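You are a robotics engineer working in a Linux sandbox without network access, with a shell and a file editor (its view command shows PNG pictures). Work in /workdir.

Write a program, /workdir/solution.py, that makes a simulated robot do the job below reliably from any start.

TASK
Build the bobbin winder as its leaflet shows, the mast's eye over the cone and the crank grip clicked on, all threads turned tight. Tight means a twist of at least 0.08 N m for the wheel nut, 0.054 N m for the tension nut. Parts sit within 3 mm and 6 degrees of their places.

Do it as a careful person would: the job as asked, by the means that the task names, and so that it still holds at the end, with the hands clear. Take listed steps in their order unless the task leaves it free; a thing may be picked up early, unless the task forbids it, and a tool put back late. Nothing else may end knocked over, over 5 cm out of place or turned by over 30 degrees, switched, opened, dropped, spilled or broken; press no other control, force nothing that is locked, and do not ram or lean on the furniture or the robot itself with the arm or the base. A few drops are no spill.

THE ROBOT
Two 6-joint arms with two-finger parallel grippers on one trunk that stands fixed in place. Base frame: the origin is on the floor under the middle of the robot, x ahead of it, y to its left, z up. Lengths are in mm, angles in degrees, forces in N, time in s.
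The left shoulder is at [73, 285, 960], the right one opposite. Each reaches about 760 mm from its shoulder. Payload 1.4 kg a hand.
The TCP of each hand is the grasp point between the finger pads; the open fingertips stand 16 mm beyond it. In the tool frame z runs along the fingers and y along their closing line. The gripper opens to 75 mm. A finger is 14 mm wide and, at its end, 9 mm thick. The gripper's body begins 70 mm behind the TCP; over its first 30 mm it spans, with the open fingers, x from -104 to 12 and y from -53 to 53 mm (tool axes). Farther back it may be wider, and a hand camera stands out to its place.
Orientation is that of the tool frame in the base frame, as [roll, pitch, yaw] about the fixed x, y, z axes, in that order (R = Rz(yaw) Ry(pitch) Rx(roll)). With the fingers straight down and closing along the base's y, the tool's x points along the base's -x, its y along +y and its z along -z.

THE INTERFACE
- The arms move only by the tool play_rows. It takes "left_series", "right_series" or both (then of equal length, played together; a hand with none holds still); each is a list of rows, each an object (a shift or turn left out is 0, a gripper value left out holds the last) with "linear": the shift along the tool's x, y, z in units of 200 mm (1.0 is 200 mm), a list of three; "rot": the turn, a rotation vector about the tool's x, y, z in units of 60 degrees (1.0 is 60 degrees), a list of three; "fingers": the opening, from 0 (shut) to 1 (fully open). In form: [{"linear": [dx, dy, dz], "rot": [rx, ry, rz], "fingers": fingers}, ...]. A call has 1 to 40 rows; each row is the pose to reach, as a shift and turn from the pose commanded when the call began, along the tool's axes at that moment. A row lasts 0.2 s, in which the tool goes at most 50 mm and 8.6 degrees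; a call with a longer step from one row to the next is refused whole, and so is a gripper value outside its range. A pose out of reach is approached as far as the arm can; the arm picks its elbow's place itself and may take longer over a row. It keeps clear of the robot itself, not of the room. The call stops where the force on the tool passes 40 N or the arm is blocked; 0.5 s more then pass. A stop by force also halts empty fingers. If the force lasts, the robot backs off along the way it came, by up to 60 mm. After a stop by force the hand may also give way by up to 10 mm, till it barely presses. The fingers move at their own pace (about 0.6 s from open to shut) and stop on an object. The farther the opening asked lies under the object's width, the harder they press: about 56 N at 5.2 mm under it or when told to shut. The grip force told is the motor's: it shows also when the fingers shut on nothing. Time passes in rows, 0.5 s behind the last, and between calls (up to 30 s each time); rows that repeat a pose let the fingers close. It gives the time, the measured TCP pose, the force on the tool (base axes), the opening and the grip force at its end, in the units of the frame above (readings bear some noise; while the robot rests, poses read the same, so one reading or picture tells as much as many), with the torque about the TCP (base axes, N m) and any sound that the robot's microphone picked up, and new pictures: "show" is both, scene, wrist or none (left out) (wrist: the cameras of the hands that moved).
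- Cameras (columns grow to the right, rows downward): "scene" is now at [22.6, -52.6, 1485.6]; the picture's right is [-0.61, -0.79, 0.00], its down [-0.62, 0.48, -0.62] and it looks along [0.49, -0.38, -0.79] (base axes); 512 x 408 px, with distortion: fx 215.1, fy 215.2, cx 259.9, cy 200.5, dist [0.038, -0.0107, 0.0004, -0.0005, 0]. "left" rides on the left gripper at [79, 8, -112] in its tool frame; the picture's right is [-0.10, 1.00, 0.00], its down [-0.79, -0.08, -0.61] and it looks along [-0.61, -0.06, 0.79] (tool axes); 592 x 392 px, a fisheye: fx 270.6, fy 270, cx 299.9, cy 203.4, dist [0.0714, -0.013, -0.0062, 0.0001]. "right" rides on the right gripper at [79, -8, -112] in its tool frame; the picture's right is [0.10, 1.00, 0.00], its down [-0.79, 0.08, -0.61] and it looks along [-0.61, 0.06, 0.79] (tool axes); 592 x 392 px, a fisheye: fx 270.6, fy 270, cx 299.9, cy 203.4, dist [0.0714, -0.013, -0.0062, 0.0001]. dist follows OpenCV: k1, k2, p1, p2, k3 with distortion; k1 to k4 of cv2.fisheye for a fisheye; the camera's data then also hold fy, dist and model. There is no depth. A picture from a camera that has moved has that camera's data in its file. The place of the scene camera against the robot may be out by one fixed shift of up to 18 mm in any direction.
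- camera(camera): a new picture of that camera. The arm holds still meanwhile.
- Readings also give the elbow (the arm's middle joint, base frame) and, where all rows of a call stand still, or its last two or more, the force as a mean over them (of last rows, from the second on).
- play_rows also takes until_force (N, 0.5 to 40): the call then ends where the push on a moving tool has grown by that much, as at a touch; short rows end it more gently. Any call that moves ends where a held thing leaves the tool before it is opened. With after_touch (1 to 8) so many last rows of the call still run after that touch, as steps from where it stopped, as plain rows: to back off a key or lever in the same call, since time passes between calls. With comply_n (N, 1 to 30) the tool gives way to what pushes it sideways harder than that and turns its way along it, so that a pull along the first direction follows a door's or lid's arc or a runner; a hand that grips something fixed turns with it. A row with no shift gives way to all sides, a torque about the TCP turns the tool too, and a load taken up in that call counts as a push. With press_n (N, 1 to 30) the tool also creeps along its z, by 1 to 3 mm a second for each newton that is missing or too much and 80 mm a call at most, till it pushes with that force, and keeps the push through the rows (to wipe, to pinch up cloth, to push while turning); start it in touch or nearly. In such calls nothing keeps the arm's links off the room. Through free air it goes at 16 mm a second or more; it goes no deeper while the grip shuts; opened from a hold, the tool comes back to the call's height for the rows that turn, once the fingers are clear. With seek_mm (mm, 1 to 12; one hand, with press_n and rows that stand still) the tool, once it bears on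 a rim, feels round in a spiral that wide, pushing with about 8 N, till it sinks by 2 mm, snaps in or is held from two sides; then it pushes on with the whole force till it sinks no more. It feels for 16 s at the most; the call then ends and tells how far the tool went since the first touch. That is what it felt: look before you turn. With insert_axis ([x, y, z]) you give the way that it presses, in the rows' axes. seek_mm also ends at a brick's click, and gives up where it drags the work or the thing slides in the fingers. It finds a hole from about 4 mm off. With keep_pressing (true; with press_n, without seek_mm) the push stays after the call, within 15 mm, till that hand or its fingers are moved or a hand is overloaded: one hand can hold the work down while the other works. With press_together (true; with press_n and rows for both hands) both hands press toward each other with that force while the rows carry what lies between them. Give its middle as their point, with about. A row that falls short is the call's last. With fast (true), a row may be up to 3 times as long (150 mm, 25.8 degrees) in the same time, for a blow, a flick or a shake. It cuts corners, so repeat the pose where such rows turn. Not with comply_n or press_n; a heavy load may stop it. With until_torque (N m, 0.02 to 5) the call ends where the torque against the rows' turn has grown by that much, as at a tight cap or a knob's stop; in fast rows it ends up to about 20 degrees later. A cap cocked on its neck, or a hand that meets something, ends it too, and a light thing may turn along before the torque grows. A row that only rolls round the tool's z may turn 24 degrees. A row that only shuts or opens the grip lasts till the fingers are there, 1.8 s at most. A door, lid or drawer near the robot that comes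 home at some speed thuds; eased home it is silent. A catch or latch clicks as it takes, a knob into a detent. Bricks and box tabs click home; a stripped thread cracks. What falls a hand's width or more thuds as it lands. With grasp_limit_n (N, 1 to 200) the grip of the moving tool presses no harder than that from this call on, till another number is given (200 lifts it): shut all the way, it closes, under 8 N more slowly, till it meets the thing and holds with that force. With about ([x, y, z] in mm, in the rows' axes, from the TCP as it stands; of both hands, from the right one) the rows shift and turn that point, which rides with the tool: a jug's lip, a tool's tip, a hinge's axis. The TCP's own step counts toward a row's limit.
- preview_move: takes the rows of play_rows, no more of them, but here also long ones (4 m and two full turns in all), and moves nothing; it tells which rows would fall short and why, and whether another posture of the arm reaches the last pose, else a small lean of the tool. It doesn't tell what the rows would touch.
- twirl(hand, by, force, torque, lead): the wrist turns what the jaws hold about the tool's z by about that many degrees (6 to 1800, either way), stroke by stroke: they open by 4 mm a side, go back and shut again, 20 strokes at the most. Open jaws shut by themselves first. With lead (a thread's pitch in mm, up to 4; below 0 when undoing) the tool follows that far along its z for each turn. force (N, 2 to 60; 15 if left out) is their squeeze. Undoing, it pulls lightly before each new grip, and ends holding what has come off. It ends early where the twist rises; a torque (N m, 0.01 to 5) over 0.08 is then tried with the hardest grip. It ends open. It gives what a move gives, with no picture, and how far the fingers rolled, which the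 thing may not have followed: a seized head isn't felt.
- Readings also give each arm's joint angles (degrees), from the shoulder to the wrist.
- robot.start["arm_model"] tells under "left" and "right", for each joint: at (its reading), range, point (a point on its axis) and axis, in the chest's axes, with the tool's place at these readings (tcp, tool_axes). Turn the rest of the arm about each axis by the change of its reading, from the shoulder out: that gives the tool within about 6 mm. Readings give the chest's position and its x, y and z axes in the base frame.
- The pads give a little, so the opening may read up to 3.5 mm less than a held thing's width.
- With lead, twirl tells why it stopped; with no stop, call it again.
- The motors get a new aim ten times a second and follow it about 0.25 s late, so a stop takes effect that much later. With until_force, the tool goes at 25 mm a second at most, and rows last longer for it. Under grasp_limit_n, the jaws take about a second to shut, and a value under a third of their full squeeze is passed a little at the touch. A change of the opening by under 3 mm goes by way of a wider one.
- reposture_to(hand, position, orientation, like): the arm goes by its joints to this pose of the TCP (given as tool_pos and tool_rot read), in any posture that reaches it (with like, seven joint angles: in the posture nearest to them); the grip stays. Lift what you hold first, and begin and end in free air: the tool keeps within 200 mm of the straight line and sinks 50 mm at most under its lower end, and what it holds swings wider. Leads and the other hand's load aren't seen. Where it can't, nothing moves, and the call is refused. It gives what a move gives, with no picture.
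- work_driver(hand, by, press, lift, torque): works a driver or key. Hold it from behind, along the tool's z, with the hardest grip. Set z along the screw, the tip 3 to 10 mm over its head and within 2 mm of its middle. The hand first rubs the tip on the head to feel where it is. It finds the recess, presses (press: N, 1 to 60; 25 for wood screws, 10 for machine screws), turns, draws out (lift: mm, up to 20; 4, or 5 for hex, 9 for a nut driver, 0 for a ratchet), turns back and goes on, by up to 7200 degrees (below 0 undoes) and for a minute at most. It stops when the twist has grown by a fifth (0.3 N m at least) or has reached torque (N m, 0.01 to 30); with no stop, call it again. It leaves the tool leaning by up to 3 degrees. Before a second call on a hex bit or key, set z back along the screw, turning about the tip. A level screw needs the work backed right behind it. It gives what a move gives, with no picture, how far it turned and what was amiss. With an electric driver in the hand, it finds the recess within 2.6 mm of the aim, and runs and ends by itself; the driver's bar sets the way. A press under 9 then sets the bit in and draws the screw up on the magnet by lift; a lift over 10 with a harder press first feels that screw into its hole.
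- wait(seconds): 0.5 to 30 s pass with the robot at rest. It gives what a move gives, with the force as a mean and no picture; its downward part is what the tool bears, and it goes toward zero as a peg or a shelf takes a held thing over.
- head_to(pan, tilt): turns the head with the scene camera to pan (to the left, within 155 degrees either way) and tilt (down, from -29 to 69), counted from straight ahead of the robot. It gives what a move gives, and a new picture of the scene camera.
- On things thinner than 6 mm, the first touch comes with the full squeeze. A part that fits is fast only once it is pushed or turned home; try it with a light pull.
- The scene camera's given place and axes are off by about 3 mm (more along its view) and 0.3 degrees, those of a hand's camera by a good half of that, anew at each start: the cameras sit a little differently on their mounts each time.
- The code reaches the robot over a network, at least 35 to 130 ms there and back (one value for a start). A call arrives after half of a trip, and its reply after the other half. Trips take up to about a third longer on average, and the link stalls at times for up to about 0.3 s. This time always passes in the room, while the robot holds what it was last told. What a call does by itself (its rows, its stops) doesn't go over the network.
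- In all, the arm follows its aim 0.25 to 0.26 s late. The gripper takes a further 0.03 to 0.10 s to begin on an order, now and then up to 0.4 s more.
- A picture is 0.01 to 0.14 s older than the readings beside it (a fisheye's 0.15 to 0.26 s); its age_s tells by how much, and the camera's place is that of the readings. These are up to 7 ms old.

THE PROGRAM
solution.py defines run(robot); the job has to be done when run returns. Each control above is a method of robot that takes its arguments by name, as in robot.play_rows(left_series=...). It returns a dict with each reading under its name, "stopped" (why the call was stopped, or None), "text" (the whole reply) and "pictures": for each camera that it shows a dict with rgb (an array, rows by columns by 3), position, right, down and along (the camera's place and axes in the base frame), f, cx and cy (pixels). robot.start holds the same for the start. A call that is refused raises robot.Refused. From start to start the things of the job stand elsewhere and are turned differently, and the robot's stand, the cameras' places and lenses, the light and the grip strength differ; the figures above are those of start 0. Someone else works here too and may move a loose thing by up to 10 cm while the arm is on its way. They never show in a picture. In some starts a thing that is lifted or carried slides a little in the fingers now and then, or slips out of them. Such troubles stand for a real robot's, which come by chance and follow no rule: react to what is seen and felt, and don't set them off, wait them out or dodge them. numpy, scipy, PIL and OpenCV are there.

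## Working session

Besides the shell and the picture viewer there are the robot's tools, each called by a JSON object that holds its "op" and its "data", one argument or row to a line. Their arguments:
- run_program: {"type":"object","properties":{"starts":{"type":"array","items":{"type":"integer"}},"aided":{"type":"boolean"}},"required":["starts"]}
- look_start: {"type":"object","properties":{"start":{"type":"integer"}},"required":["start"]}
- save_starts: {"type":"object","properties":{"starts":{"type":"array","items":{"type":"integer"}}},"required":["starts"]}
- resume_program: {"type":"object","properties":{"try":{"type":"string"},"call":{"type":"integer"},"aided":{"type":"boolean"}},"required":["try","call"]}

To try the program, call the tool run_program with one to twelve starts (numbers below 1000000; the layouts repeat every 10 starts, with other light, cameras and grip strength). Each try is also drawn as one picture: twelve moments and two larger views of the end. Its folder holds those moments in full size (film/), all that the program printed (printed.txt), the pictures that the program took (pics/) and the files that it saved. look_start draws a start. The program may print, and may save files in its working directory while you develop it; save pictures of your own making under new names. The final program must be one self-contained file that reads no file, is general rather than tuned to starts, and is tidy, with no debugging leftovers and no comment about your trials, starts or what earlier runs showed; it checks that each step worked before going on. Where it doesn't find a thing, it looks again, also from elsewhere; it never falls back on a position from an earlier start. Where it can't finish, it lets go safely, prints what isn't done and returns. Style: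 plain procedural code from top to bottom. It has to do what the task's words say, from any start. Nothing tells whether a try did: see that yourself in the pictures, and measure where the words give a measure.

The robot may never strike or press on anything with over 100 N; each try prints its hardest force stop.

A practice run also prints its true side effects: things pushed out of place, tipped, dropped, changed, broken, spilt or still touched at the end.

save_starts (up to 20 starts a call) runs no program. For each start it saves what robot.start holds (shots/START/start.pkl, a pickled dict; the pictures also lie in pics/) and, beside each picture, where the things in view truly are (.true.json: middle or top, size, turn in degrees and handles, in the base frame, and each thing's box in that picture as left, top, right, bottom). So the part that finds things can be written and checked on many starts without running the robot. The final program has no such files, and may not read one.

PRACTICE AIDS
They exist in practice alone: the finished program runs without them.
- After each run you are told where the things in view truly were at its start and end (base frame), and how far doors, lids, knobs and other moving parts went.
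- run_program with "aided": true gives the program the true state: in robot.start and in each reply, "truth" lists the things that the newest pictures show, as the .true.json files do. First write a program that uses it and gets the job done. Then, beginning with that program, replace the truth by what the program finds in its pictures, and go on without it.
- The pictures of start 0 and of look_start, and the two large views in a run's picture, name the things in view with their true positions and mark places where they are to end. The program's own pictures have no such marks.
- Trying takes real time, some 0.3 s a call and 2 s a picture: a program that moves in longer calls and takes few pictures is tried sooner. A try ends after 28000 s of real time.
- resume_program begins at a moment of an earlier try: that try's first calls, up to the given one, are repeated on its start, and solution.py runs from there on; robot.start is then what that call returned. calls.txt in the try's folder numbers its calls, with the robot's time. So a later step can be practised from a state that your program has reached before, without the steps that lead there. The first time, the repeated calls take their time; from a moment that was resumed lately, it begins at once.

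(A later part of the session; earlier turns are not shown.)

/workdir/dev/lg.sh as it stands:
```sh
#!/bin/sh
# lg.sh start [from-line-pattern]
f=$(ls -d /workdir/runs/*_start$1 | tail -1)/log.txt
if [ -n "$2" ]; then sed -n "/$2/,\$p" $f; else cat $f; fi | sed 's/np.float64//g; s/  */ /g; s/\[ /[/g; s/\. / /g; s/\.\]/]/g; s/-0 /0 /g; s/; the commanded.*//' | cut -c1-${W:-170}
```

```bash
cd /workdir; cat src/g_plan*
```

```text
# ------------------------------------------------------------------ choosing a grasp

# For each kind: its width where it is held, and how far over its foot the fingers' lowest corner may be.
GRIPS = {"washer": (22, [-2]), "wheel": (26, [13]), "wheel nut": (22, [2]), "crank grip": (17, [17]),
         "spindle": (18, [12]), "tyre": (27, [2]), "bobbin": (20, [1]), "disc": (26, [-2]), "spring": (11, [4]),
         "tension nut": (18, [2]), "rod": (6, [35, 50, 65]), "seat": (20, [10]), "cone": (29, [45, 62]),
         "mast": (4, [48, 70, 95, 120])}
MAST_ARM_HOLDS = [SHAPES["mast"][2].T @ shift(0, 0, along) for along in (10, 25, 40)]
TILTS, SPINS = np.r_[-150:-20:10, -20:60:5, 60:151:10], np.arange(0, 360, 10.0)
PAD = 9.0           # from the TCP to the middle of the fingertips
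MARGIN = 14.0       # by which the fingers open wider than a part
LIFT = 40.0
HOPELESS = 200.0    # a cost at which a move isn't tried


def grasps_of(part, T):
    """Tool poses in the frame of a part at T, by hold and tilt, and by spin."""
    holds = [shift(0, 0, low) for low in GRIPS[part.kind][1]] + (MAST_ARM_HOLDS if part.kind == "mast" else [])
    holds = np.array([hold @ turn("z", heading((T @ hold)[2])) for hold in holds])
    height = 7 * (abs(np.cos(np.radians(TILTS))) + abs(np.sin(np.radians(TILTS))))
    tilted = shift(0, 0, height) @ pointing(0, TILTS) @ shift(0, 0, -PAD)
    return (holds[:, None, None] @ turn("z", SPINS) @ tilted[:, None]).reshape(-1, len(SPINS), 4, 4)


def floor_under(points, below, part):
    """The height of the table, or of the highest flat top lower than below, under each point."""
    floor = np.full(points.shape[:-1], TABLE)
    for thing in job.things:
        for s in placed(thing.shape[:1], thing.T) if thing is not part and upright(thing) else ():
            if s.r[0] + s.half.min() > 20:
                top = s.T[2, 3] + s.z[1]
                over = norm(np.maximum(abs(apply(inv(s.T), points)[..., :2]) - s.half, 0), axis=-1) < s.r[0] + 2
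                floor = np.where(over & (top < below), np.maximum(floor, top), floor)
    return floor


def over_floor(tools, part):
    """How far the tools must be raised to clear what the part lies on, and how far the fingertips then reach under their middle."""
    half = GRIPS[part.kind][0] / 2
    tips = apply(tools, [(x, side * (half + y), 16) for y in (1, 6) for side in (1, -1) for x in (7, -7)]
                 + [(x, side * (half + 10), z) for side in (1, -1) for x, z in FINGER_STEPS])
    middle = apply(tools, [(0, 0, PAD)])[..., 2]
    floor = floor_under(tips, middle + 2, part)
    lift = np.maximum((floor - tips[..., 2]).max(-1), 0)
    higher = np.maximum(tips[..., :2, 2].min(-1), tips[..., 2:4, 2].min(-1))
    return lift, np.maximum(middle[..., 0], floor.max(-1) + 3) - lift - higher


def tools_for(part, T, grasps):
    return shift(0, 0, over_floor(T @ grasps, part)[0]) @ T @ grasps


def backed_off(tools):
    return shift(0, 0, 12) @ tools @ shift(0, 0, -40)


def crowding(middles, radii, slabs):
    """The cost of coming near the slabs; the first axis counts the poses along one way."""
    return 30 * np.sum(np.exp(-np.maximum(clearance(middles, radii, slabs, 15.0).min(0), -12) / 3) - np.exp(-5), -1)


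def rate_tools(hand, tools, part, rise, slabs, own=()):
    """The cost of coming to each tool pose with open fingers, and of going up from it by rise."""
    ways = np.array([shift(0, 0, 4) @ tools, tools @ shift(0, 0, -18), backed_off(tools)]
                    + [shift(0, 0, up) @ tools for up in np.linspace(0, rise, int(rise / 30) + 2)[1:]])
    q = joints_for(hand, ways)
    room, cost = room_in_joints(hand, q).min(0), np.full(tools.shape[:-2], np.inf)
    fine = (room > 0) & (tools[..., 2, 2] < 0.1)
    for some in np.array_split(np.flatnonzero(fine), fine.sum() // 400 + 1) if fine.any() else ():
        joints, count = q.reshape(len(ways), -1, 6)[:, some], 2 * len(FINGER_BALLS)
        middles, radii = arm_balls(hand, joints, hand_balls(GRIPS[part.kind][0] + MARGIN))
        cost.flat[some] = (crowding(middles[..., :count, :], radii[:count], slabs[1:]) + crowding(middles[:3], radii, own)
                           + crowding(middles[..., count:, :], radii[count:] + 3, slabs)
                           + np.maximum(8 - room.flat[some], 0) ** 2 / 3 + np.sum((joints[0, :, 4:] / (45, 75)) ** 2, -1))
    return cost


def rate_sight(hand, tools, spots, part):
    """The cost of what stands between the hand's camera and these spots."""
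    eyes = (tools @ mount(hand))[..., :3, 3]
    return 1.5 * np.maximum(8 - sight_gaps(eyes, spots[..., None, :], obstacles(skip=[part], room=False)), 0)


def rate_taking(hand, part, T, skip=()):
    """The grasps with which a part at T can be taken, and their costs."""
    grasps = grasps_of(part, T)
    tools, bite = tools_for(part, T, grasps), over_floor(T @ grasps, part)[1]
    cost, fine = np.full(bite.shape, np.inf), bite > 0.3
    cost[fine] = 40 * np.exp(-bite[fine] / 1.2) + rate_tools(
        hand, tools[fine], part, LIFT, obstacles(hand, [part, *skip], parked=True), slabs_of([(s, 0) for s in placed(part.shape, T)]))
    fine = cost < HOPELESS
    if fine.any():
        cost[fine] += rate_sight(hand, tools[fine], apply(tools[fine], [(0, 0, PAD)])[:, 0], part)
    if len(part.shape) == 1:
        fine &= cost == cost.min(1, keepdims=True)
    order = np.argsort(cost[fine])[:200]
    return grasps[fine][order], cost[fine][order]


def rate_aiming(hand, grasps):
    """The cost of guiding a part's foot in these grasps: the camera must show it, and steeply."""
    eye = grasps @ mount(hand)
    slant = np.degrees(np.arccos(unit(eye[..., :3, 3])[..., 2]))
    sideways, down, _ = np.moveaxis(unit(inv(eye)[..., :3, 3]), -1, 0)
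    return ((slant / 55) ** 8 + (norm(grasps[..., :3, 3], axis=-1) / 50) ** 2
            + 200 * np.maximum(np.maximum(down - 0.15, -0.55 - down), np.maximum(abs(sideways) - 0.4, 0)))


def rate_putting(hand, part, grasps, goal):
    """The cost of bringing the part to each of the goal's poses (columns) in each grasp (rows)."""
    tools = goal.poses @ grasps[:, None]
    cost = rate_tools(hand, tools, part, goal.rise, obstacles(hand, [part], parked=True)) + goal.costs
    fine = cost < HOPELESS
    if goal.step and fine.any():
        up = shift(0, 0, goal.step.mouth - goal.step.rest + 4)
        cost[fine] += rate_sight(hand, up @ tools[fine], (up @ goal.poses[0])[:3, 3], part)
        cost += rate_aiming(hand, grasps)[:, None]
    return cost


def with_stroke(cost):
    """Adds to the cost of each spin that of turning on clockwise from it."""
    ahead = np.maximum.accumulate([np.roll(cost, k, -1) for k in range(1, 17)])
    return cost + 0.6 * np.minimum(ahead - np.minimum(cost, HOPELESS), 60).clip(0).mean(0)


def rate_carrying(part, T, goal):
    """For each of the goal's poses, the best plan to bring the part there from T."""
    plans = [Record(cost=np.inf, to=to) for to in goal.poses]
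    for hand in HANDS:
        grasps, taking = rate_taking(hand, part, T)
        if len(grasps):
            putting = rate_putting(hand, part, grasps, goal)
            costs = taking[:, None] + (with_stroke(putting) if goal.step and goal.step.twist else putting)
            for plan, column in zip(plans, costs.T):
                if column.min() < plan.cost:
                    vars(plan).update(cost=column.min(), hand=hand, grasp=grasps[np.argmin(column)])
    return sorted(plans, key=lambda plan: plan.cost)


def goal_of(step, part):
    """The poses in which a step may leave its part, with their costs and the height to come down from."""
    yaws, costs = SPINS, 0.0
    if step.kind == "wheel":
        yaws = np.arange(100.0, 261, 20)
        costs = (abs(wrap(heading(job.base.T[:3, 0]) + yaws - heading(-job.base.T[:3, 3]))) / 60) ** 2
    if step.kind == "mast":
        yaws = np.array([yaw for yaw in (0, 90, 180, 270) if yaw not in part.wrong_yaws[-1:]])
        costs = 30.0 * (yaws != 0)
    place = apply(first(step.host).T, (*step.at, step.rest))
    return Record(poses=pose(job.base.T[:3, :3], place) @ turn("z", yaws), costs=costs, rise=step.top - step.rest + 15, step=step)


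def free_places(part, count):
    """A goal of some poses in which the part can rest on the table, away from everything else."""
    rests = np.eye(4)[None]
    if part.kind == "wheel":
        rests = turn("z", np.arange(0, 360, 45))
    if part.kind == "mast":
        rests = (turn("z", np.arange(0, 360, 20))[:, None] @ shift(-90, 0, 5.6) @ turn("y", 91)
                 @ turn("z", np.array([94, -94]) - heading(MAST_EYE))).reshape(-1, 4, 4)
    x, y = np.meshgrid(np.arange(-400, -20, 20.0), np.arange(60 - job.wall, -10, 20.0))
    poses = (job.bench @ shift(x.ravel(), y.ravel(), 0)[:, None] @ rests).reshape(-1, 4, 4)
    poses[:, 2, 3] += TABLE - job.bench[2, 3]
    poses = np.random.default_rng(len(job.sightings)).permutation(poses)[:4000]
    balls = part_balls(part.shape)
    middles = apply(poses, balls[:, :3])
    gaps = clearance(middles, balls[:, 3], obstacles(skip=[part])[1:], 70.0).min(-1)
    reach = np.min([norm(middles.mean(1) - shoulder(hand), axis=-1) for hand in HANDS], 0)
    costs = 40 * np.exp(-gaps / 14) + 100 * (~on_bench(middles, 25).all(1) | (middles[..., 0].min(1) < 270) | (gaps < 12))
    chosen = np.argsort(np.round((costs + ((reach - 460) / 60) ** 2) / 5), kind="stable")[:count]
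    return Record(poses=poses[chosen], costs=costs[chosen], rise=LIFT, step=None)


def plan_detour(part, goal):
    """The best plan to lay the part down elsewhere, with the cost of taking it on from there to the goal."""
    plans = [plan for plan in rate_carrying(part, part.T, free_places(part, 60 if part.kind == "mast" else 12))[:14] if plan.cost < HOPELESS]
    for plan in plans:
        plan.onward = min(rate_carrying(part, plan.to, goal)[0].cost, HOPELESS) if goal else 0.0
    return min(plans, key=lambda plan: plan.cost + plan.onward, default=None)


def hindrance(part):
    """The loose thing that lies on the part or on the base, or badly hinders taking the part, or None."""
    def cost_without(skip):
        return min(np.min(rate_taking(hand, part, part.T, skip)[1], initial=HOPELESS) for hand in HANDS)

    balls, cost = part_balls(placed(part.shape, part.T)), cost_without([])
    over_base = np.vstack([part_balls(placed([bar((-110, y, 10), (120, y, 10), 6)], job.base.T)) for y in (-48, -24, 0, 24, 48)])
    balls = np.vstack([balls, over_base])
    for thing in sorted(job.things, key=lambda t: t.kind != "mast"):
        if thing is not part and thing.kind in GRIPS and thing.T is not None and thing.seat is None:
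            slabs = slabs_of([(s, 0) for s in placed(thing.shape, thing.T)])
            on_top = clearance(balls[:, :3] + np.arange(4, 60, 5)[:, None, None] * UP, balls[:, 3], slabs).min() < 1
            near = norm(middle_of(thing) - middle_of(part)) < 220
            if on_top and not upright(thing) or near and cost > 30 and cost_without([thing]) < cost - 25:
                return thing
    return None
```

```bash
cd /workdir; sed -n 1,330p src/h_handle*
```

```text
# ------------------------------------------------------------------ making sure of a thing

HOLDERS = {"washer": "board", "disc": "board", "rod": "block"}


def recalibrate():
    calibrate()
    for thing in job.things:
        if thing.seat is not None:
            thing.T = job.base.T @ thing.seat


def find_base_again():
    """Looks for the base round its last place. If it has moved, the earlier sightings keep the old site."""
    views = []
    for distance, search in ((260, 20), (380, 110), (380, 110)):
        views.append(look_at(job.base.T[:3, 3] + PLATE * UP, distance, before=views))
        found = sight_base(views[-1], search, keep=False)
        if found.good:
            moved = step_of(inv(job.base.T) @ found.T)
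            if norm(moved[2:5] * (2, 1, 1)) > 6:
                old = Record(T=job.base.T)
                for sighting in job.sightings:
                    sighting.site = old if sighting.site is job.base else sighting.site
                job.base.T = old.T @ motion(moved * (0, 0, 1, 1, 1, 0))
            remember(found, job.base)
            return recalibrate()
    raise Trouble("the base was not found")


def find_again(thing):
    """Looks for a thing that isn't where it was: round that place first, then all over the bench."""
    last, thing.T, thing.seat = thing.T, None, None
    holder = next((t for t in job.things if t.kind == HOLDERS.get(thing.kind)), None)
    views = [] if last is None else [look_at(np.r_[last[:2, 3], TABLE], 260)]
    for more in (list, scan_bench):
        views += more()
        if views and holder:
            stood, holder.T = holder.T, None
            holder.T = holder.T if find(views, holder) else stood
        if views and find(views, thing):
            return
    raise Trouble(f"the {thing.kind} was not found")


def inspect_mast(mast, hands):
    """Settles the lying mast's pose with three pictures by one hand; tells whether it is still there."""
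    last, views = mast.T, [look_at(middle_of(mast), 230, hands, skip=[mast])]
    for _ in range(2):
        views.append(look_at(middle_of(mast), 230, [views[0].hand], views, [mast]))
    guesses = polish_mast(views, mast, last) + [g for g in guesses_about(views, mast) if norm((g.T - last)[:3, 3]) < 60]
    best = max(guesses, key=lambda guess: guess.rating, default=Record(rating=0, T=last, doubt=mast.doubt))
    mast.T, mast.doubt = best.T, best.doubt
    return best.rating > 0.72


def inspect(thing, hands=HANDS):
    """Makes sure of a loose thing's pose with a close look from above, and from another side if need be."""
    views = []
    if thing.T is not None and thing.kind == "mast":
        if inspect_mast(thing, hands):
            return
    elif thing.T is not None:
        suppose(thing, thing.T, 4)
        for _ in range(2):
            views.append(look_at(middle_of(thing), 190, hands, views, [thing]))
            if thing.kind == "wheel" and sight(views[-1], thing, 10).good:
                turn_to_crank(views, thing)
            if sight(views[-1], thing, 10).good:
                return
    find_again(thing)


def anchor(view, keep=True, usual=np.eye(4)):
    """Corrects a picture's camera pose by the base in it, or else by the usual offset.

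    Gives the base's offset as the arm reads it, and whether the base is missing where it should show.
    """
    found = sight_base(view, keep=keep)
    offset = found.T @ inv(job.base.T) if found.score > 0.5 and found.count > 25 else usual
    view.T = inv(offset) @ view.T
    return offset, found.score <= 0.5 and found.count > 90


def set_seat(thing, T):
    thing.T, thing.seat = T, inv(job.base.T) @ T


def sight_crank(view, within):
    """Corrects how the wheel on its axle is turned; tells whether the crank pin showed."""
    wheel = first("wheel")
    wheel.T = job.base.T @ shift(*AXLE, STEPS[1].rest) @ turn("z", heading(wheel.seat[:3, 0]))
    if not turn_to_crank([view], wheel, within):
        wheel.T = job.base.T @ wheel.seat
        return False
    set_seat(wheel, wheel.T)
    return True


def inspect_crank():
    views, wheel = [], first("wheel")
    for _ in range(3):
        views.append(look_at(middle_of(wheel) + 10 * UP, 190, HANDS, views, [wheel]))
        anchor(views[-1])
        if sight_crank(views[-1], 180):
            return
    raise Trouble("the crank pin was not found")


def rod_pose():
    return job.base.T @ shift(*HOLE, STEPS[11].rest)


def sight_rod(view):
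    """Corrects how the rod leans in its wide hole."""
    rod = first("rod")
    leans = [(0, 0)] + [(3.3, way) for way in range(0, 360, 60)] + [(6.3, way) for way in range(0, 360, 30)]
    fits = [fit(view, rod.shape, rod_pose() @ turn("z", way) @ turn("y", angle), (1.2, 1.2, 0.1, 0.4, 0.4, 0.3), 0, others(rod, rod.T[:3, 3]))
            for angle, way in leans]
    found = max(fits, key=lambda f: f.score - 0.012 * lean(inv(rod_pose()) @ f.T))
    if found.score > 0.42 and found.count > 15:
        set_seat(rod, found.T)


def held_doubt(part, hand):
    """How a part may lie otherwise in the fingers, and the likeliest shift. Its distance from the camera hardly shows, and is kept."""
    ray = unit(part.grasped[:3, 3] - mount(hand)[:3, 3])
    likely, unlikely = 1.5 * np.cross(ray, (0, 1, 0)), 0.25 * ray
    if part.kind == "mast":
        likely, unlikely = 2 * part.axis, 0.5 * np.cross(part.axis, (0, 1, 0))
    moves = np.array([(0, 0, 0, *likely), (0, 0, 0, *unlikely), (0, 0, 0, 0, 1, 0), (0.5, 0, 0, 0, 0, 0), (0, 1, 0, 0, 0, 0), (0, 0, 0.5, 0, 0, 0)])
    steps = step_of(inv(part.grasped) @ shift(0, 0, PAD) @ motion(moves) @ shift(0, 0, -PAD) @ part.grasped)
    spin = np.diag([0, 0, 2.0 * (part.kind in ("mast", "wheel")), 0, 0, 0]) ** 2
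    return steps.T @ steps + spin + 1e-4 * np.eye(6), likely


def sight_held(view, part, touching=False):
    """Corrects the pose of a part in the hand, which may have slid or, if it is long, swung there on the way."""
    if not has_hold(view.hand):
        raise Trouble(f"the {part.kind} has left the hand")
    T, (doubt, likely) = view.T @ inv(mount(view.hand)), held_doubt(part, view.hand)
    cover, pads = others(part, T[:3, 3]), T @ shift(0, 0, PAD)
    shares = np.array([0, 1, -1, 2, -2] if part.kind == "mast" else [0, 1, -1])
    fits = [fit(view, part.shape, T @ shift(*share * likely) @ part.grasped, doubt, 0, cover) for share in shares]
    found = fits[np.argmax([f.score for f in fits] - 0.04 * abs(shares))]
    if found.score < 0.75 * part.clearness and not touching:
        swings = (0, -7, 7, -15, 15, -25, 25) if part.kind in ("mast", "cone", "rod", "wheel") else (0,)
        slips = [(down, angle) for down in (0, 3, 6, 10) for angle in swings if down or angle]
        fits = [fit(view, part.shape, shift(0, 0, -down) @ pads @ turn("y", angle) @ inv(pads) @ T @ part.grasped, 2 * doubt, 0, cover)
                for down, angle in slips]
        again = fits[np.argmax([f.score for f in fits] - abs(np.array(slips)) @ (0.004, 0.004))]
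        if again.score > max(found.score + 0.2, 0.5):
            part.slid += norm(((inv(T) @ again.T) - part.grasped)[:3, 3])
            found, part.grasped = again, inv(T) @ again.T
    part.in_hand = inv(T) @ found.T
    return found


# ------------------------------------------------------------------ taking and laying down

def note_hold(part, before, grasp):
    """Notes a part's pose in the hand once the pads have closed: in their middle, and square to them."""
    pad = apply(grasp, (0, 0, PAD))
    axis = before[:3, :3] @ (UP if norm(pad[:2]) < 5 else np.r_[MAST_EYE, 0])
    part.axis, part.clearness, part.slid = unit(axis * (1, 0, 1)), 0.5, 0.0
    square = shift(0, 0, PAD) @ aligned(axis, part.axis) @ shift(0, 0, -PAD)
    part.in_hand = part.grasped = square @ shift(0, -apply(before, pad)[1], 0) @ before


def pick(hand, part, grasp, lift=True):
    """Takes a part in this grasp, and lifts it."""
    arm, width, height = job.arms[hand], GRIPS[part.kind][0], middle_of(part)[2]
    travel(hand, backed_off(tools_for(part, part.T, grasp)), width + MARGIN)
    touch = over_floor(part.T @ grasp, part)[0] > 1
    for search in (8, 4, 3, 3):
        seen, part.T = part.T, shift(0, 0, height - middle_of(part)[2]) @ part.T
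        found = fit_thing(look(hand), part, search)
        part.T = found.T if found.good else seen
        if not found.good and search > 4 and part.seat is None:
            raise Trouble(f"the {part.kind} isn't where it was")
        target = tools_for(part, part.T, grasp)
        if norm((tool(hand) - shift(0, 0, 4 * touch) @ target)[:3, 3] * (1, 1, 1 - 0.6 * touch)) < 1.6:
            break
        arrive(hand, shift(0, 0, 4 * touch) @ target)
    if touch:
        land(hand, target, PAD * UP, 2)
        relax(hand)
    before = inv(tool(hand)) @ part.T
    grip(hand, 0)
    if not (has_hold(hand) and 0.6 * width - 2 < arm.width < 1.3 * width + 7):
        raise Trouble(f"the fingers missed the {part.kind}")
    note_hold(part, before, grasp)
    arm.holds = part
    if lift:
        part.seat = None
        slide(hand, shift(0, 0, LIFT) @ tool(hand), 8)
        part.clearness = sight_held(look(hand), part).score


def back_away(hand):
    """Draws the hand a little away from where it is, on the freest of a few ways."""
    T = tool(hand)
    ways = np.array([backed_off(T), T @ shift(0, 0, -30), shift(0, 0, 35) @ T, shift(*25 * unit(shoulder(hand) - T[:3, 3]) + 12 * UP) @ T])
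    gaps = gaps_at(hand, ways, job.arms[hand].width, obstacles(hand), load_of(hand)).min(-1)
    slide(hand, ways[np.argmax(np.minimum(gaps, 1))], 10)


def let_go(hand):
    """Opens the hand where it is and draws it away."""
    arm = job.arms[hand]
    relax(hand)
    if arm.holds:
        arm.holds.T = where(arm.holds)
    grip(hand, arm.width + MARGIN)
    arm.holds = None
    back_away(hand)


def lay_down(hand, part, T):
    """Lays the held part on the table in the pose T."""
    travel(hand, shift(0, 0, 25) @ T @ inv(part.in_hand))
    sight_held(look(hand), part)
    slide(hand, shift(0, 0, 6) @ T @ inv(part.in_hand), 6)
    land(hand, T @ inv(part.in_hand), PAD * UP, 2)
    let_go(hand)
    suppose(part, T, 3)


def put_away(hand):
    """Lays the held part on a free place."""
    part = job.arms[hand].holds
    places = free_places(part, 60)
    costs = rate_putting(hand, part, inv(part.in_hand)[None], places)[0]
    if costs.min() > HOPELESS:
        raise Trouble(f"there is no place for the {part.kind}")
    lay_down(hand, part, places.poses[np.argmin(costs)])


def move_aside(part, plan):
    pick(plan.hand, part, plan.grasp)
    lay_down(plan.hand, part, plan.to)


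def fetch(part, step):
    """Takes the part in a grasp that suits its step. What hinders is laid aside, and so is the part if it needs another grasp."""
    for _ in range(5):
        if part.seat is None:
            nearest = rate_carrying(part, part.T, goal_of(step, part))[0] if part.T is not None else None
            inspect(part, [nearest.hand] if nearest and nearest.cost < HOPELESS else HANDS)
        else:
            suppose(part, part.T, 2, 0.5, 1)
        hinders = hindrance(part)
        if hinders:
            inspect(hinders)
            detour = plan_detour(hinders, None)
            if detour:
                move_aside(hinders, detour)
                continue
        goal = goal_of(step, part)
        plan = rate_carrying(part, part.T, goal)[0]
        detour = plan_detour(part, goal) if plan.cost > 40 and part.seat is None else None
        if detour and detour.cost + detour.onward + 10 < plan.cost:
            move_aside(part, detour)
        elif plan.cost < HOPELESS:
            pick(plan.hand, part, plan.grasp, part.seat is None or part.kind == "mast")
            return plan.hand
        else:
            break
    raise Trouble(f"no hand can bring the {part.kind} to its place")


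# ------------------------------------------------------------------ fitting a part on

def plan_work(hand, part, step, attempt):
    """Chooses how the held part is turned on its way in, differently at each attempt, and how far a nut is turned in a stroke."""
    goal = goal_of(step, part)
    costs = rate_putting(hand, part, inv(part.in_hand)[None], goal)[0]
    best = np.argmin((with_stroke(costs) if step.twist else costs) + job.rng.uniform(0, 6 * attempt, len(costs)))
    if costs[best] > HOPELESS:
        raise Trouble(f"the {part.kind} can't be brought to its place in this grasp")
    stroke = 10.0 * max(np.argmin(np.r_[costs[best - np.arange(1, 17)] < costs[best] + 25, False]), 4) if step.twist else 0.0
    T = where(part) if part.seat is not None and not step.twist else goal.poses[best]
    return Record(hand=hand, part=part, step=step, yaw=yaw_on_base(T), stroke=stroke, offset=np.eye(4), error=np.zeros(3),
                  mouth=mouth_of(step), seat=step.rest - step.mouth, clear={"crank grip": 20.0, "seat": 34.0}.get(step.kind, 14.0))


def yaw_on_base(T):
    return heading((inv(job.base.T) @ T)[:3, 0])


def mouth_of(step):
    return pose(job.base.T[:3, :3], apply(first(step.host).T, (*step.at, step.mouth)))


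def foot_of(work):
    """The place of the held part's foot, from the mouth."""
    return apply(inv(work.mouth) @ where(work.part) @ turn("z", -work.yaw), work.error)


def tool_over(work, place, turned=0.0):
    """The tool's pose with the held part's foot at this place, and turned clockwise by so many degrees."""
    return work.mouth @ pose(place=place) @ turn("z", -turned) @ shift(*-work.error) @ turn("z", work.yaw) @ inv(work.part.in_hand)


def measure(work, touching=False):
    """Corrects the mouth, and the part's pose in the hand, by a new picture; gives the foot's place."""
    view = look(work.hand)
    work.offset, missing = anchor(view, not touching, work.offset)
    above = foot_of(work)[2] > work.clear - 8
    if missing and above:
        raise Trouble("the base isn't where it was")
    if above and work.part.kind == "crank grip":
        sight_crank(view, 40)
    if above and work.part.kind == "seat":
        sight_rod(view)
    sight_held(view, work.part, touching)
    work.mouth = work.offset @ mouth_of(work.step)
    return foot_of(work)


def bear_down(work, newtons):
    push_down(work.hand, work.part.in_hand[:3, 3], newtons)


def rub(work, middle, radius, newtons=2.5):
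    """Presses the part down and rubs its foot to and fro through this middle, in all directions."""
    beat = np.arange(1, 40)[:, None] * np.pi / 3
    angle = beat / 13 + job.rng.uniform(0, np.pi)
```

```bash
cd /workdir; sed -n 331,640p src/h_handle*
```

```text
    way = np.hstack([np.cos(angle), np.sin(angle), 0 * angle]) * (beat < beat[-1])
    twist = 5 * np.sin(beat[:, 0] * 4 / 13) * (work.part.kind == "mast")
    tools = pose(place=radius * np.sin(beat) * way) @ tool_over(work, (*middle[:2], foot_of(work)[2]), twist)
    force_through(work.hand, loaded(work.hand, tools, work.part.in_hand[:3, 3], newtons * (0.2 * np.cos(beat - 0.5) * way - UP)))


def withdraw(work):
    """Lifts the part off the mouth, gently. If it doesn't come, it counts as mounted."""
    relax(work.hand)
    foot = foot_of(work)
    for height in np.linspace(foot[2], work.clear, int((work.clear - foot[2]) / 9) + 2)[1:]:
        press(work.hand, tool_over(work, (*foot[:2], height), turned_by(work)), 3)
        if foot_of(work)[2] < height - 11:
            set_seat(work.part, inv(work.offset) @ where(work.part))
            raise Trouble(f"the {work.part.kind} is stuck")
    work.part.seat = None


def has_entered(work):
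    if -3.5 < foot_of(work)[2] < -2:
        bear_down(work, 4)
    return foot_of(work)[2] < -3.5


def lower_cone(work):
    """The cone's wide mouth needs no search: it is led down by sight and centred over its seat. Tells whether it got there."""
    aim = np.zeros(3)
    for height in work.seat + np.array([50, 32, 16, 5, -1]):
        press(work.hand, tool_over(work, aim + height * UP), 4)
        foot = measure(work, True)
        if foot[2] > height + 8:
            return False
        aim = np.clip(aim - 0.6 * foot, -4, 4) * (1, 1, 0)
    return True


def lower(work):
    """Lowers the entered part bit by bit; where it snags, it is pressed harder and rubbed.

    Tells whether it got to its seat or, the first time, so far in that it can be left to drop there.
    """
    kind, snags = work.part.kind, 0
    if kind == "seat":
        set_seat(first("rod"), rod_pose())
        work.mouth = work.offset @ mouth_of(work.step)
    middle = np.clip(0.5 * foot_of(work), -1.5, 1.5) * (1, 1, 0) * (kind != "seat")
    for _ in range(30):
        before = foot_of(work)[2]
        if before - work.seat > 3:
            press(work.hand, tool_over(work, middle + max(before - 9, work.seat - 1) * UP), 3)
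            if before - foot_of(work)[2] > 3:
                continue
        bear_down(work, (4 if before - work.seat < 5 else 3) + 2 * snags)
        foot = measure(work, True)
        astray = norm(foot[:2]) > (6.5 if kind == "spring" else 12)
        if foot[2] - work.seat < 1.8 - min(GRIPS[kind][1][0], 0) + 0.5 * snags:
            return not astray
        if before - foot[2] < 2:
            snags += 1
            if snags > (3 if foot[2] < -6 else 1):
                return foot[2] < (-14 if kind == "mast" else -8) and not astray and work.part.seat is None
            rub(work, middle * (snags % 2 == 0), 1.5 + 0.5 * snags, 2 + 0.5 * snags)
    return False


def has_clicked():
    return [sound for sound in job.heard if sound in ("heard: snap", "heard: pop")][-1:] == ["heard: snap"]


def click_on(work):
    """Presses the crank grip until it clicks; the wheel may have turned along."""
    for newtons in (4, 8, 14, 22):
        bear_down(work, newtons)
        if has_clicked():
            foot, wheel = measure(work, True), first("wheel")
            set_seat(wheel, wheel.T @ turn("z", heading(apply(inv(wheel.T) @ mouth_of(work.step), foot))))
            return True
    return False


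def goes_home(work):
    """Whether the part that is pressed on the mouth has entered, and could then be brought to its seat."""
    return has_entered(work) and {"crank grip": click_on, "cone": lower_cone}.get(work.part.kind, lower)(work)


def turned_by(work):
    """How far the hand has turned clockwise from the start of its stroke."""
    return wrap(work.yaw - heading((inv(work.mouth) @ where(work.part))[:3, 0]) - 80) + 80


def swing(work, place, to, sink=0.0, newtons=0.0, **options):
    """Turns the hand about the nut's axis to this point of its stroke; meanwhile it sinks and presses."""
    share = np.linspace(0, 1, int(abs(to - turned_by(work)) / 7.4) + 2)[1:]
    tools = tool_over(work, place - sink * share[:, None] * UP, to + (turned_by(work) - to) * (1 - share))
    return force_through(work.hand, loaded(work.hand, tools, work.part.in_hand[:3, 3], -newtons * UP), **options)


def holds_fast(work):
    """Tries with a light pull whether the nut has caught its thread."""
    relax(work.hand)
    before = measure(work, True)
    press(work.hand, shift(0, 0, 9) @ tool(work.hand))
    return measure(work, True)[2] - before[2] < 2.5


def catches(work, middle):
    """Turns the nut that is pressed on the thread by a stroke; tells whether it has caught."""
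    rub(work, middle, 1.0)
    swing(work, np.r_[middle[:2], foot_of(work)[2]], work.stroke, newtons=2.5)
    return holds_fast(work)


def tighten(work):
    """Turns the nut that has caught, stroke by stroke, until the twist rises early in a stroke that follows a stop."""
    hand, nut, stopped = work.hand, work.part, False
    relax(hand)
    place = foot_of(work) * (0.5, 0.5, 1)
    for _ in range(int(4500 / work.stroke)):
        set_seat(nut, mouth_of(work.step) @ shift(0, 0, place[2]))
        grip(hand, GRIPS[nut.kind][0] + 10)
        swing(work, place, 0)
        grip(hand, 0, 35)
        if job.arms[hand].width < 0.7 * GRIPS[nut.kind][0]:
            break
        reply = swing(work, place, work.stroke, work.stroke / 360, until_torque=2.5 * work.step.twist)
        if reply["stopped"] and stopped and turned_by(work) < 60 and measure(work, True)[2] - work.seat < 3:
            return
        stopped, place[2] = bool(reply["stopped"]), max(place[2] - turned_by(work) / 360, work.seat - 0.5)
    raise Trouble(f"the {nut.kind} didn't get tight")


def likeliest(errors, belief):
    """The middle of the densest cluster of weighted errors."""
    near = np.exp(-0.5 * np.sum((errors[:300, None, :2] - errors[:, :2]) ** 2, -1) / 0.7 ** 2) * belief
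    weights = near[np.argmax(near.sum(1))]
    return weights @ errors / weights.sum()


def likely_errors(work):
    """Samples of how far the held part's foot may lie from where it seems: mostly along the camera's ray, or where the mast swings."""
    T, along, aside = inv(work.mouth) @ tool(work.hand), 1.2 + 0.3 * work.part.slid, 0.35
    way = unit(foot_of(work) - (T @ mount(work.hand))[:3, 3])
    if work.part.kind == "mast":
        way, along, aside = np.cross(T[:3, 1], UP), along + 0.8, 0.7
    return aside * job.rng.standard_t(3, (2000, 3)) + along * job.rng.standard_t(3, (2000, 1)) * way


def search_mouth(work):
    """Lands the held part on the mouth, and rubs it over the rim where it doesn't drop in; tells whether it went home or caught.

    A picture hardly tells how far along the camera's ray the part lies. The height of a touch does, and each miss
    rules some errors out.
    """
    hand, twist, errors = work.hand, work.step.twist, likely_errors(work)
    belief, drift = np.ones(len(errors)), np.zeros(3)
    for attempt in range(7):
        follow(hand, way_down(hand, tool_over(work, 5 * UP - drift), 7))
        if not attempt:
            drift = np.clip(0.5 * measure(work), -1.5, 1.5) * (1, 1, 0)
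        land(hand, tool_over(work, -drift), work.part.in_hand[:3, 3], 2.5)
        if not twist and goes_home(work):
            return True
        foot = measure(work, True)
        drift = np.clip(drift + 0.4 * foot, -2.5, 2.5) * (1, 1, 0)
        belief = belief * (np.exp(-0.5 * ((foot - work.error + errors)[:, 2] - 0.1) ** 2 / 0.7 ** 2) + 0.1)
        work.error, middle = likeliest(errors, belief), -0.5 * drift
        if twist and norm(foot_of(work)[:2]) < 2 and catches(work, middle):
            return True
        for radius in (2, 2.7) if not twist and foot_of(work)[2] > -5 else ():
            rub(work, middle, radius + 0.2 * attempt)
            if goes_home(work):
                return True
            middle = np.clip(middle - 0.6 * foot_of(work), -3.5, 3.5)
        belief = belief * (1 - 0.6 * np.exp(-0.5 * np.sum((errors - work.error)[:, :2] ** 2, 1) / (0.6 if twist else 1.0) ** 2))
        work.error = likeliest(errors, belief)
        withdraw(work)
        slide(hand, tool_over(work, work.clear * UP), 14)
        measure(work)
    return False


def put_on(work):
    """Brings the held part to its seat, from where it already is if it has been let go there; a nut only onto its thread."""
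    step, job.heard = work.step, []
    if work.part.seat is not None:
        measure(work, True)
        if holds_fast(work) if step.twist else goes_home(work):
            return
        withdraw(work)
    travel(work.hand, tool_over(work, (step.top - step.mouth + work.clear) * UP))
    measure(work)
    if not (lower_cone if step.kind == "cone" else search_mouth)(work):
        withdraw(work)
        raise Trouble(f"the {step.kind} didn't go on")


def is_seated(part, step, views):
    """Looks from up to three sides whether the part that was let go sits in its place; if not, notes where it is."""
    rises, yaw, scores = np.arange(0, 2 + step.mouth - step.rest, 3.0), yaw_on_base(part.T), 0
    doubt = {"cone": (1, 1, 1.5, 2, 2, 0.7), "mast": (1.5, 1.5, 4, 0.6, 0.6, 1)}.get(part.kind, (1, 1, 1.5, 0.6, 0.6, 1))
    yaw = 90 * np.round(yaw / 90) if part.kind == "mast" else yaw
    for count in (1, 2, 3):
        set_seat(part, mouth_of(step) @ shift(0, 0, step.rest - step.mouth) @ turn("z", yaw))
        if len(views) < count:
            views.append(look_at(middle_of(part), 200, HANDS, views, [part]))
        anchor(views[-1])
        cover = others(part, part.T[:3, 3])
        fits = [fit(views[-1], part.shape, part.T @ shift(0, 0, rise), doubt, 0, cover) for rise in rises]
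        scores = scores + np.array([found.score * (found.count > 15) for found in fits])
        if scores[0] > 0.42 * count and scores[0] > scores.max() - 0.12 * count and norm((fits[0].T - part.T)[:3, 3]) < 2.5:
            set_seat(part, fits[0].T)
            return True
    if scores.max() > 3 * 0.42:
        set_seat(part, fits[np.argmax(scores)].T)
        return False
    seat = part.T
    job.unknown = [(s, 0.0) for s in placed(part.shape, seat)]
    try:
        find_again(part)
    except Trouble:
        print(f"The {part.kind} shows poorly in its place, and nowhere else.")
        set_seat(part, seat)
    job.unknown = []
    return part.seat is not None


def eye_is_over_cone(mast):
    """Looks which way the mounted mast's arm points, and notes it."""
    views, scores = [], 0
    poses = job.base.T @ shift(*SOCKET, STEPS[-1].rest) @ turn("z", np.arange(0, 360, 90))
    for _ in range(2):
        views.append(look_at(apply(mast.T, (0, 0, MAST_TOP - 30)), 210, HANDS, views, [mast]))
        anchor(views[-1])
        scores = scores + np.array([fit(views[-1], mast.shape[2:], T, (1, 1, 4, 1, 1, 2), 5).score for T in poses])
    best = np.argmax(scores + 0.3 * (np.sum(poses[:, :3, 0] * mast.T[:3, 0], 1) > 0.7))
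    set_seat(mast, poses[best])
    mast.wrong_yaws += [90 * best] if best else []
    return best == 0


def fit_on(part, step, attempt):
    """One attempt at a step of the leaflet; tells whether the part then sits in its place."""
    hand = next((hand for hand in HANDS if job.arms[hand].holds is part), None)
    if not hand and part.seat is None and part.T is not None and norm((part.T - mouth_of(step))[:2, 3]) < 20:
        seated = is_seated(part, step, []) and not step.twist
    else:
        if step.host == "wheel" and not hand:
            inspect_crank()
        work = plan_work(hand or fetch(part, step), part, step, attempt)
        put_on(work)
        if step.twist:
            tighten(work)
        set_seat(part, mouth_of(step) @ shift(0, 0, work.seat) @ turn("z", work.yaw))
        let_go(work.hand)
        seated = step.kind == "crank grip" and has_clicked() or is_seated(part, step, [look(work.hand)])
    recalibrate()
    if step.kind == "crank grip":
        return seated and has_clicked()
    return seated and (step.kind != "mast" or eye_is_over_cone(part))


def recover(keep=None):
    """Gets both hands clear after trouble, and free of any part but keep."""
    for hand, arm in job.arms.items():
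        part = arm.holds
        try:
            if part and part.seat is None and has_hold(hand):
                if part is not keep:
                    put_away(hand)
            elif part or not is_parked(hand):
                let_go(hand)
        except Trouble as trouble:
            print(f"The {hand} hand didn't get clear: {trouble}")


def do_step(step):
    part = next(thing for thing in job.things if thing.kind == step.kind and not thing.done)
    for attempt in range(8):
        try:
            if attempt:
                find_base_again()
            part.done = fit_on(part, step, attempt)
            if part.done:
                return
        except Trouble as trouble:
            print(f"Trying the {step.kind} again: {trouble}")
            recover(part if attempt % 2 == 0 or part.kind == "rod" else None)
    raise Trouble(f"the {step.kind} could not be fitted")


def run(robot):
    to_do = list(STEPS)
    try:
        wake(robot)
        find_parts(survey_room())
        job.unknown = []
        while to_do:
            do_step(to_do[0])
            to_do.pop(0)
    except Trouble as trouble:
        print(f"Not done ({trouble}):", ", ".join(step.kind for step in to_do))
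        recover()
    for hand in HANDS:
        try:
            park(hand)
        except Trouble as trouble:
            print(f"The {hand} hand isn't parked: {trouble}")
```

```bash
cd /workdir; cat dev/build.sh dev/hook.py dev/aid.py dev/sub.py dev/l2.sh
```

```text
#!/bin/sh
# usage: build.sh [experiment file]; "final" leaves the hook out
cd /workdir
if [ "$1" = final ]; then cat src/*.py > solution.py; else cat src/*.py dev/hook.py dev/aid.py $1 > solution.py; fi
python -m py_compile solution.py && wc -l solution.py

# ---- dev only
import pickle as _pk, time as _time, sys as _sys, traceback as _tb, os as _os
np.set_printoptions(precision=2,suppress=True,linewidth=200)
class _Proxy:
    def __init__(s,robot): s.r=robot; s.start=robot.start; s.Refused=robot.Refused; s.n=0; s.f=open('calls.pkl','wb'); s.truth={}; s.note('start',{},robot.start); s.last=robot.start
    def note(s,name,k,r):
        if r.get('truth'): s.newest=r['truth']
        for t in r.get('truth',[]):
            key=t['name']
            if key=='tension disc':
                ds=[k_ for k_ in s.truth if k_.startswith(key)]; near=[k_ for k_ in ds if norm(np.subtract(s.truth[k_]['centre'],t['centre']))<5]
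                key=near[0] if near else key+str(len(ds))
            s.truth[key]=t
        rr=dict(r); rr['pictures']={c:{a:b for a,b in p.items() if a!='rgb'} for c,p in r.get('pictures',{}).items()}
        _pk.dump(('call',s.n,name,k,rr),s.f); s.f.flush(); s.last=r if 'clock' in r else s.last
    def __getattr__(s,name):
        def f(**k):
            s.n+=1; r=getattr(s.r,name)(**k); s.note(name,k,r); return r
        return f
def log(*a):
    t=' '.join(str(round(float(x),2)) if isinstance(x,(float,np.floating)) else str(x) for x in a)
    with open('log.txt','a') as f: f.write(f'[{job.robot.n} {job.robot.last["clock"]:.0f}] {t}\n')
def save(*a): _pk.dump(a,job.robot.f); job.robot.f.flush()
_view_of=view_of
def view_of(picture,hand=None):
    v=_view_of(picture,hand); v.n=job.robot.n; save('view',v.n,{k:x for k,x in vars(v).items() if k not in('rgb','open','slopes','maps','tints')},{h:(a.fault,a.mount) for h,a in job.arms.items()}); return v
_fit=fit
def fit(view,shape,T,spread,search=0.,cover=(),guesses=(np.eye(4),)):
    f=_fit(view,shape,T,spread,search,cover,guesses); name=[k for k,x in SHAPES.items() if x is shape]; f.name=name
    if _sys._getframe(1).f_code.co_name not in _QUIET: save('fit',view.n,name[0] if name else shape,T,f.T,f.score,f.count,view.T,list(cover))
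    return f
_QUIET=set()
def checkpoint(tag):
    log('CHECKPOINT',tag); st={k:v for k,v in vars(job).items() if k not in('robot',)}
    _pk.dump((st,job.robot.truth),open(f'ckpt_{job.robot.n}.pkl','wb'))
def restore(robot,path):
    st,truth=_pk.load(open(path,'rb')); vars(job).clear(); vars(job).update(st); job.robot=robot; robot.truth=truth; robot.n=int(path.split('_')[-1][:-4]); robot.newest=[]
    for t in job.things:
        if t.kind in SHAPES and not getattr(t,'own_shape',False): t.shape=SHAPES[t.kind]
_run=globals().get('run')
def run(robot):
    p=_Proxy(robot); job.robot=p; t0=_time.process_time()
    try: (globals().get('main') or _run)(p)
    except Exception: log(_tb.format_exc()); print(_tb.format_exc()[-400:])
    log('END cpu',_time.process_time()-t0)
def sounds(): return [l for l in job.robot.last['text'].split(chr(10)) if not l.startswith(('left','right','chest','head','clock'))]
def resume(robot,run,n):
    restore(robot,_glob.glob(f'/workdir/runs/{run}_*/ckpt_{n}.pkl')[0]); r=robot.wait(seconds=0.5); was={h:a.q for h,a in job.arms.items()}; note_readings(r)
    for h in HANDS:
        if abs(was[h]-job.arms[h].q).max()>0.3: log('resume differs',h,job.arms[h].q-was[h]); take_over(h)
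import glob as _glob
NAMES={'washer':'thrust washer','wheel':'drive wheel','wheel nut':'wheel nut','crank grip':'crank grip','spindle':'winder spindle','tyre':'rubber tyre','bobbin':'plastic bobbin','disc':'tension disc0','disc2':'tension disc1','spring':'tension spring','tension nut':'tension nut','rod':'cone rod','seat':'cone seat','cone':'winding cone'}
def true_base():
    b=job.robot.truth.get('winder base'); return b and shift(*b['centre'][:2],TABLE)@turn('z',b['yaw'])
def true_of(part,origin=None):
    if true_base() is None or where(part) is None: return None
    n=NAMES.get(part.kind,'thread mast').rstrip('0'); off=true_base()@inv(job.base.T); p=apply(off,where(part)[:3,3])
    ts=[t for t in job.robot.newest if t['name']==n]
    if not ts: return None
    t=min(ts,key=lambda t:norm(np.array(t['centre'])-p)); c=apply(inv(true_base()),t['centre'])
    c=c-[0,0,t['size'][2]/2] if part.kind!='mast' else c-(inv(job.base.T)@where(part))[:3,:3]@[-29,-20.5,79]
    return np.r_[c-(0 if origin is None else origin),t['tilt']].round(1)
def inb(T): return (inv(job.base.T)@T)[:3,3]
def tl(T): return int(round((180-lean(T))*np.sign(-T[2,0])))
def wrapf(name,after=None,before=None):
    f=globals()[name]
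    def g(*a,**k):
        if before: before(*a,**k)
        r=f(*a,**k)
        if after: after(r,*a,**k)
        return r
    globals()[name]=g
def caller(n=3): return _sys._getframe(n).f_code.co_name
def _m(r,w,touching=False):
    part=w.part
    log('  touch' if touching else '  near',r.round(1),'true',true_of(part,inb(mouth_of(w.step))),'slip',step_of(inv(part.grasped)@part.in_hand)[3:].round(1),'sc',job.hs,job.bs,*(['SLID',part.slid] if part.slid else []))
wrapf('measure',_m)
wrapf('sight_held',lambda r,*a,**k:setattr(job,'hs',round(r.score,2)))
wrapf('sight_base',lambda r,*a,**k:setattr(job,'bs',round(r.score,2)))
wrapf('pick',lambda r,hand,part,G,lift=True:log(' picked w',job.arms[hand].width,'sc',getattr(job,'hs',0),'slip',step_of(inv(part.grasped)@part.in_hand).round(1),'err',true_of(part,inb(where(part))),*(['SLID',part.slid] if part.slid else [])),lambda hand,part,G,lift=True:log(' pick',part.kind,hand,'tilt',tl(part.T@G),'at',G[:3,3].round(0)))
def _ft(r,view,thing,search=0.):
    if caller(3)=='pick' or caller(4)=='inspect': log('  see',thing.kind,'pick' if caller(3)=='pick' else 'insp',r.score,r.colour,(r.T-thing.T)[:3,3].round(1))
wrapf('fit_thing',_ft)
wrapf('find',lambda r,views,th:log(' find',th.kind,r,len(views),true_of(th,inb(th.T)) if r else ''))
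wrapf('inspect_mast',lambda r,m,h:log(' inspect mast',r,true_of(m,inb(m.T))))
wrapf('find_again',None,lambda th:log(' FIND AGAIN',th.kind))
wrapf('lay_down',lambda r,hand,part,T:log(' laid',part.kind,T[:3,3].round(0),'err',true_of(part,inb(T))))
wrapf('is_seated',lambda r,part,step,views:log(' seated',r,len(views),'seen',None if part.T is None else (inb(part.T)-inb(mouth_of(step))-[0,0,step.rest-step.mouth]).round(1),'true',true_of(part,inb(mouth_of(step))+[0,0,step.rest-step.mouth])))
wrapf('lower_cone',lambda r,w:log('  cone lowered',r))
wrapf('sight_rod',lambda r,v:log('   rod top',(inb(first('rod').T@shift(0,0,85))-[*HOLE,91]).round(1),'true',true_of(first('rod'),np.array([*HOLE,6]))))
_call0=call
def call(control,**k):
    try: return _call0(control,**k)
    except Trouble as t: log('  REFUSED',t); raise
def _tk0(hand): job.tk=(job.arms[hand].q,job.robot.last['clock'])
def _tk1(r,hand):
    d=job.arms[hand].q-job.tk[0]
    if abs(d).max()>0.35: log('  takeover moved',d.round(1),job.robot.last['clock']-job.tk[1])
wrapf('take_over',_tk1,_tk0)
wrapf('plan_work',lambda w,*a:log(' work yaw',w.yaw,'stroke',w.stroke,'tilt',tl(tool_over(w,UP))))
wrapf('sight_crank',lambda r,v,a:log('   crank',r,heading(first('wheel').seat[:3,0])))
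wrapf('eye_is_over_cone',lambda r,m:log(' eye',r,heading(m.seat[:3,0])))
wrapf('has_entered',lambda r,w:log('  in?',r,foot_of(w).round(1)))
wrapf('rub',lambda r,w,m,rad,*a:log('  rub',np.round(m[:2],1),rad,foot_of(w).round(1)))
wrapf('lower',lambda r,w:log('  lowered',r))
wrapf('catches',lambda r,w,m:log('  catches',r))
wrapf('withdraw',None,lambda w:log('  withdraw'))
wrapf('bear_down',lambda r,w,n:log('  push',n,foot_of(w).round(1)))
def _o(r,w,place,to,*a,**k):
    if to>0: log('  stroke',round(turned_by(w)),'M',r[w.hand+'_moment'][2],'w',job.arms[w.hand].width,'z',foot_of(w)[2],'STOP' if r['stopped'] else '')
wrapf('swing',_o)
def _c(r,control,**k):
    s=[l for l in sounds() if l.strip() and 'picture' not in l]
    if r.get('stopped') and 'until_torque' not in k or any(w in r['text'] for w in ('click','thud','crack','heard','sound')): log('  TEXT',r.get('stopped'),s)
wrapf('call',_c)
def _sr(views):
    for h in HANDS: log(h,job.arms[h].fault.round(1),sum(s.hand==h and s.site is not None for s in job.sightings))
    if true_base() is not None: log('base off',step_of(inv(true_base())@job.base.T),'wall',job.wall)
wrapf('survey_room',_sr)
wrapf('find_parts',lambda r,v:checkpoint('survey'))
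wrapf('fit_on',lambda r,part,step,n:log('RESULT',step.kind,r,'cpu',int(_time.process_time())),lambda part,step,n:log('STEP',step.kind,n))
wrapf('do_step',lambda r,step:checkpoint(step.kind))
_print=print
def print(*a): log('PRINT',*a); _print(*a)
_QUIET|={'<listcomp>'}
_fit2=fit
def _sv(r,view,part,touching=False): save('fit',view.n,part.kind,r.T,r.T,r.score,r.count,view.T,[])
wrapf('sight_held',_sv)
def sub(f,a,b,n=1):
    f=[x for x in __import__('glob').glob('/workdir/src/*.py') if x.split('/')[-1].startswith(f)][0] if '/' not in f else f
    s=open(f).read(); assert a in s,(f,a); open(f,'w').write(s.replace(a,b,n))
def between(f,a,b,new):
    f=[x for x in __import__('glob').glob('/workdir/src/*.py') if x.split('/')[-1].startswith(f)][0] if '/' not in f else f
    s=open(f).read(); i=s.index(a); j=s.index(b,i+1) if b else len(s); open(f,'w').write(s[:i]+new+s[j:])
#!/bin/sh
# l2.sh start from to
/workdir/dev/lg.sh $1 | awk -v a=$2 -v b=$3 '{n=substr($1,2)+0} n>=a && n<=b' | grep -v "CHECK\|RESULT" | sed 's/^\[\([0-9]*\) [0-9]*\]/\1/; s/ slip \[[^]]*\] sc/ sc/; s/ \]/]/g' | cut -c1-${W:-120}
```

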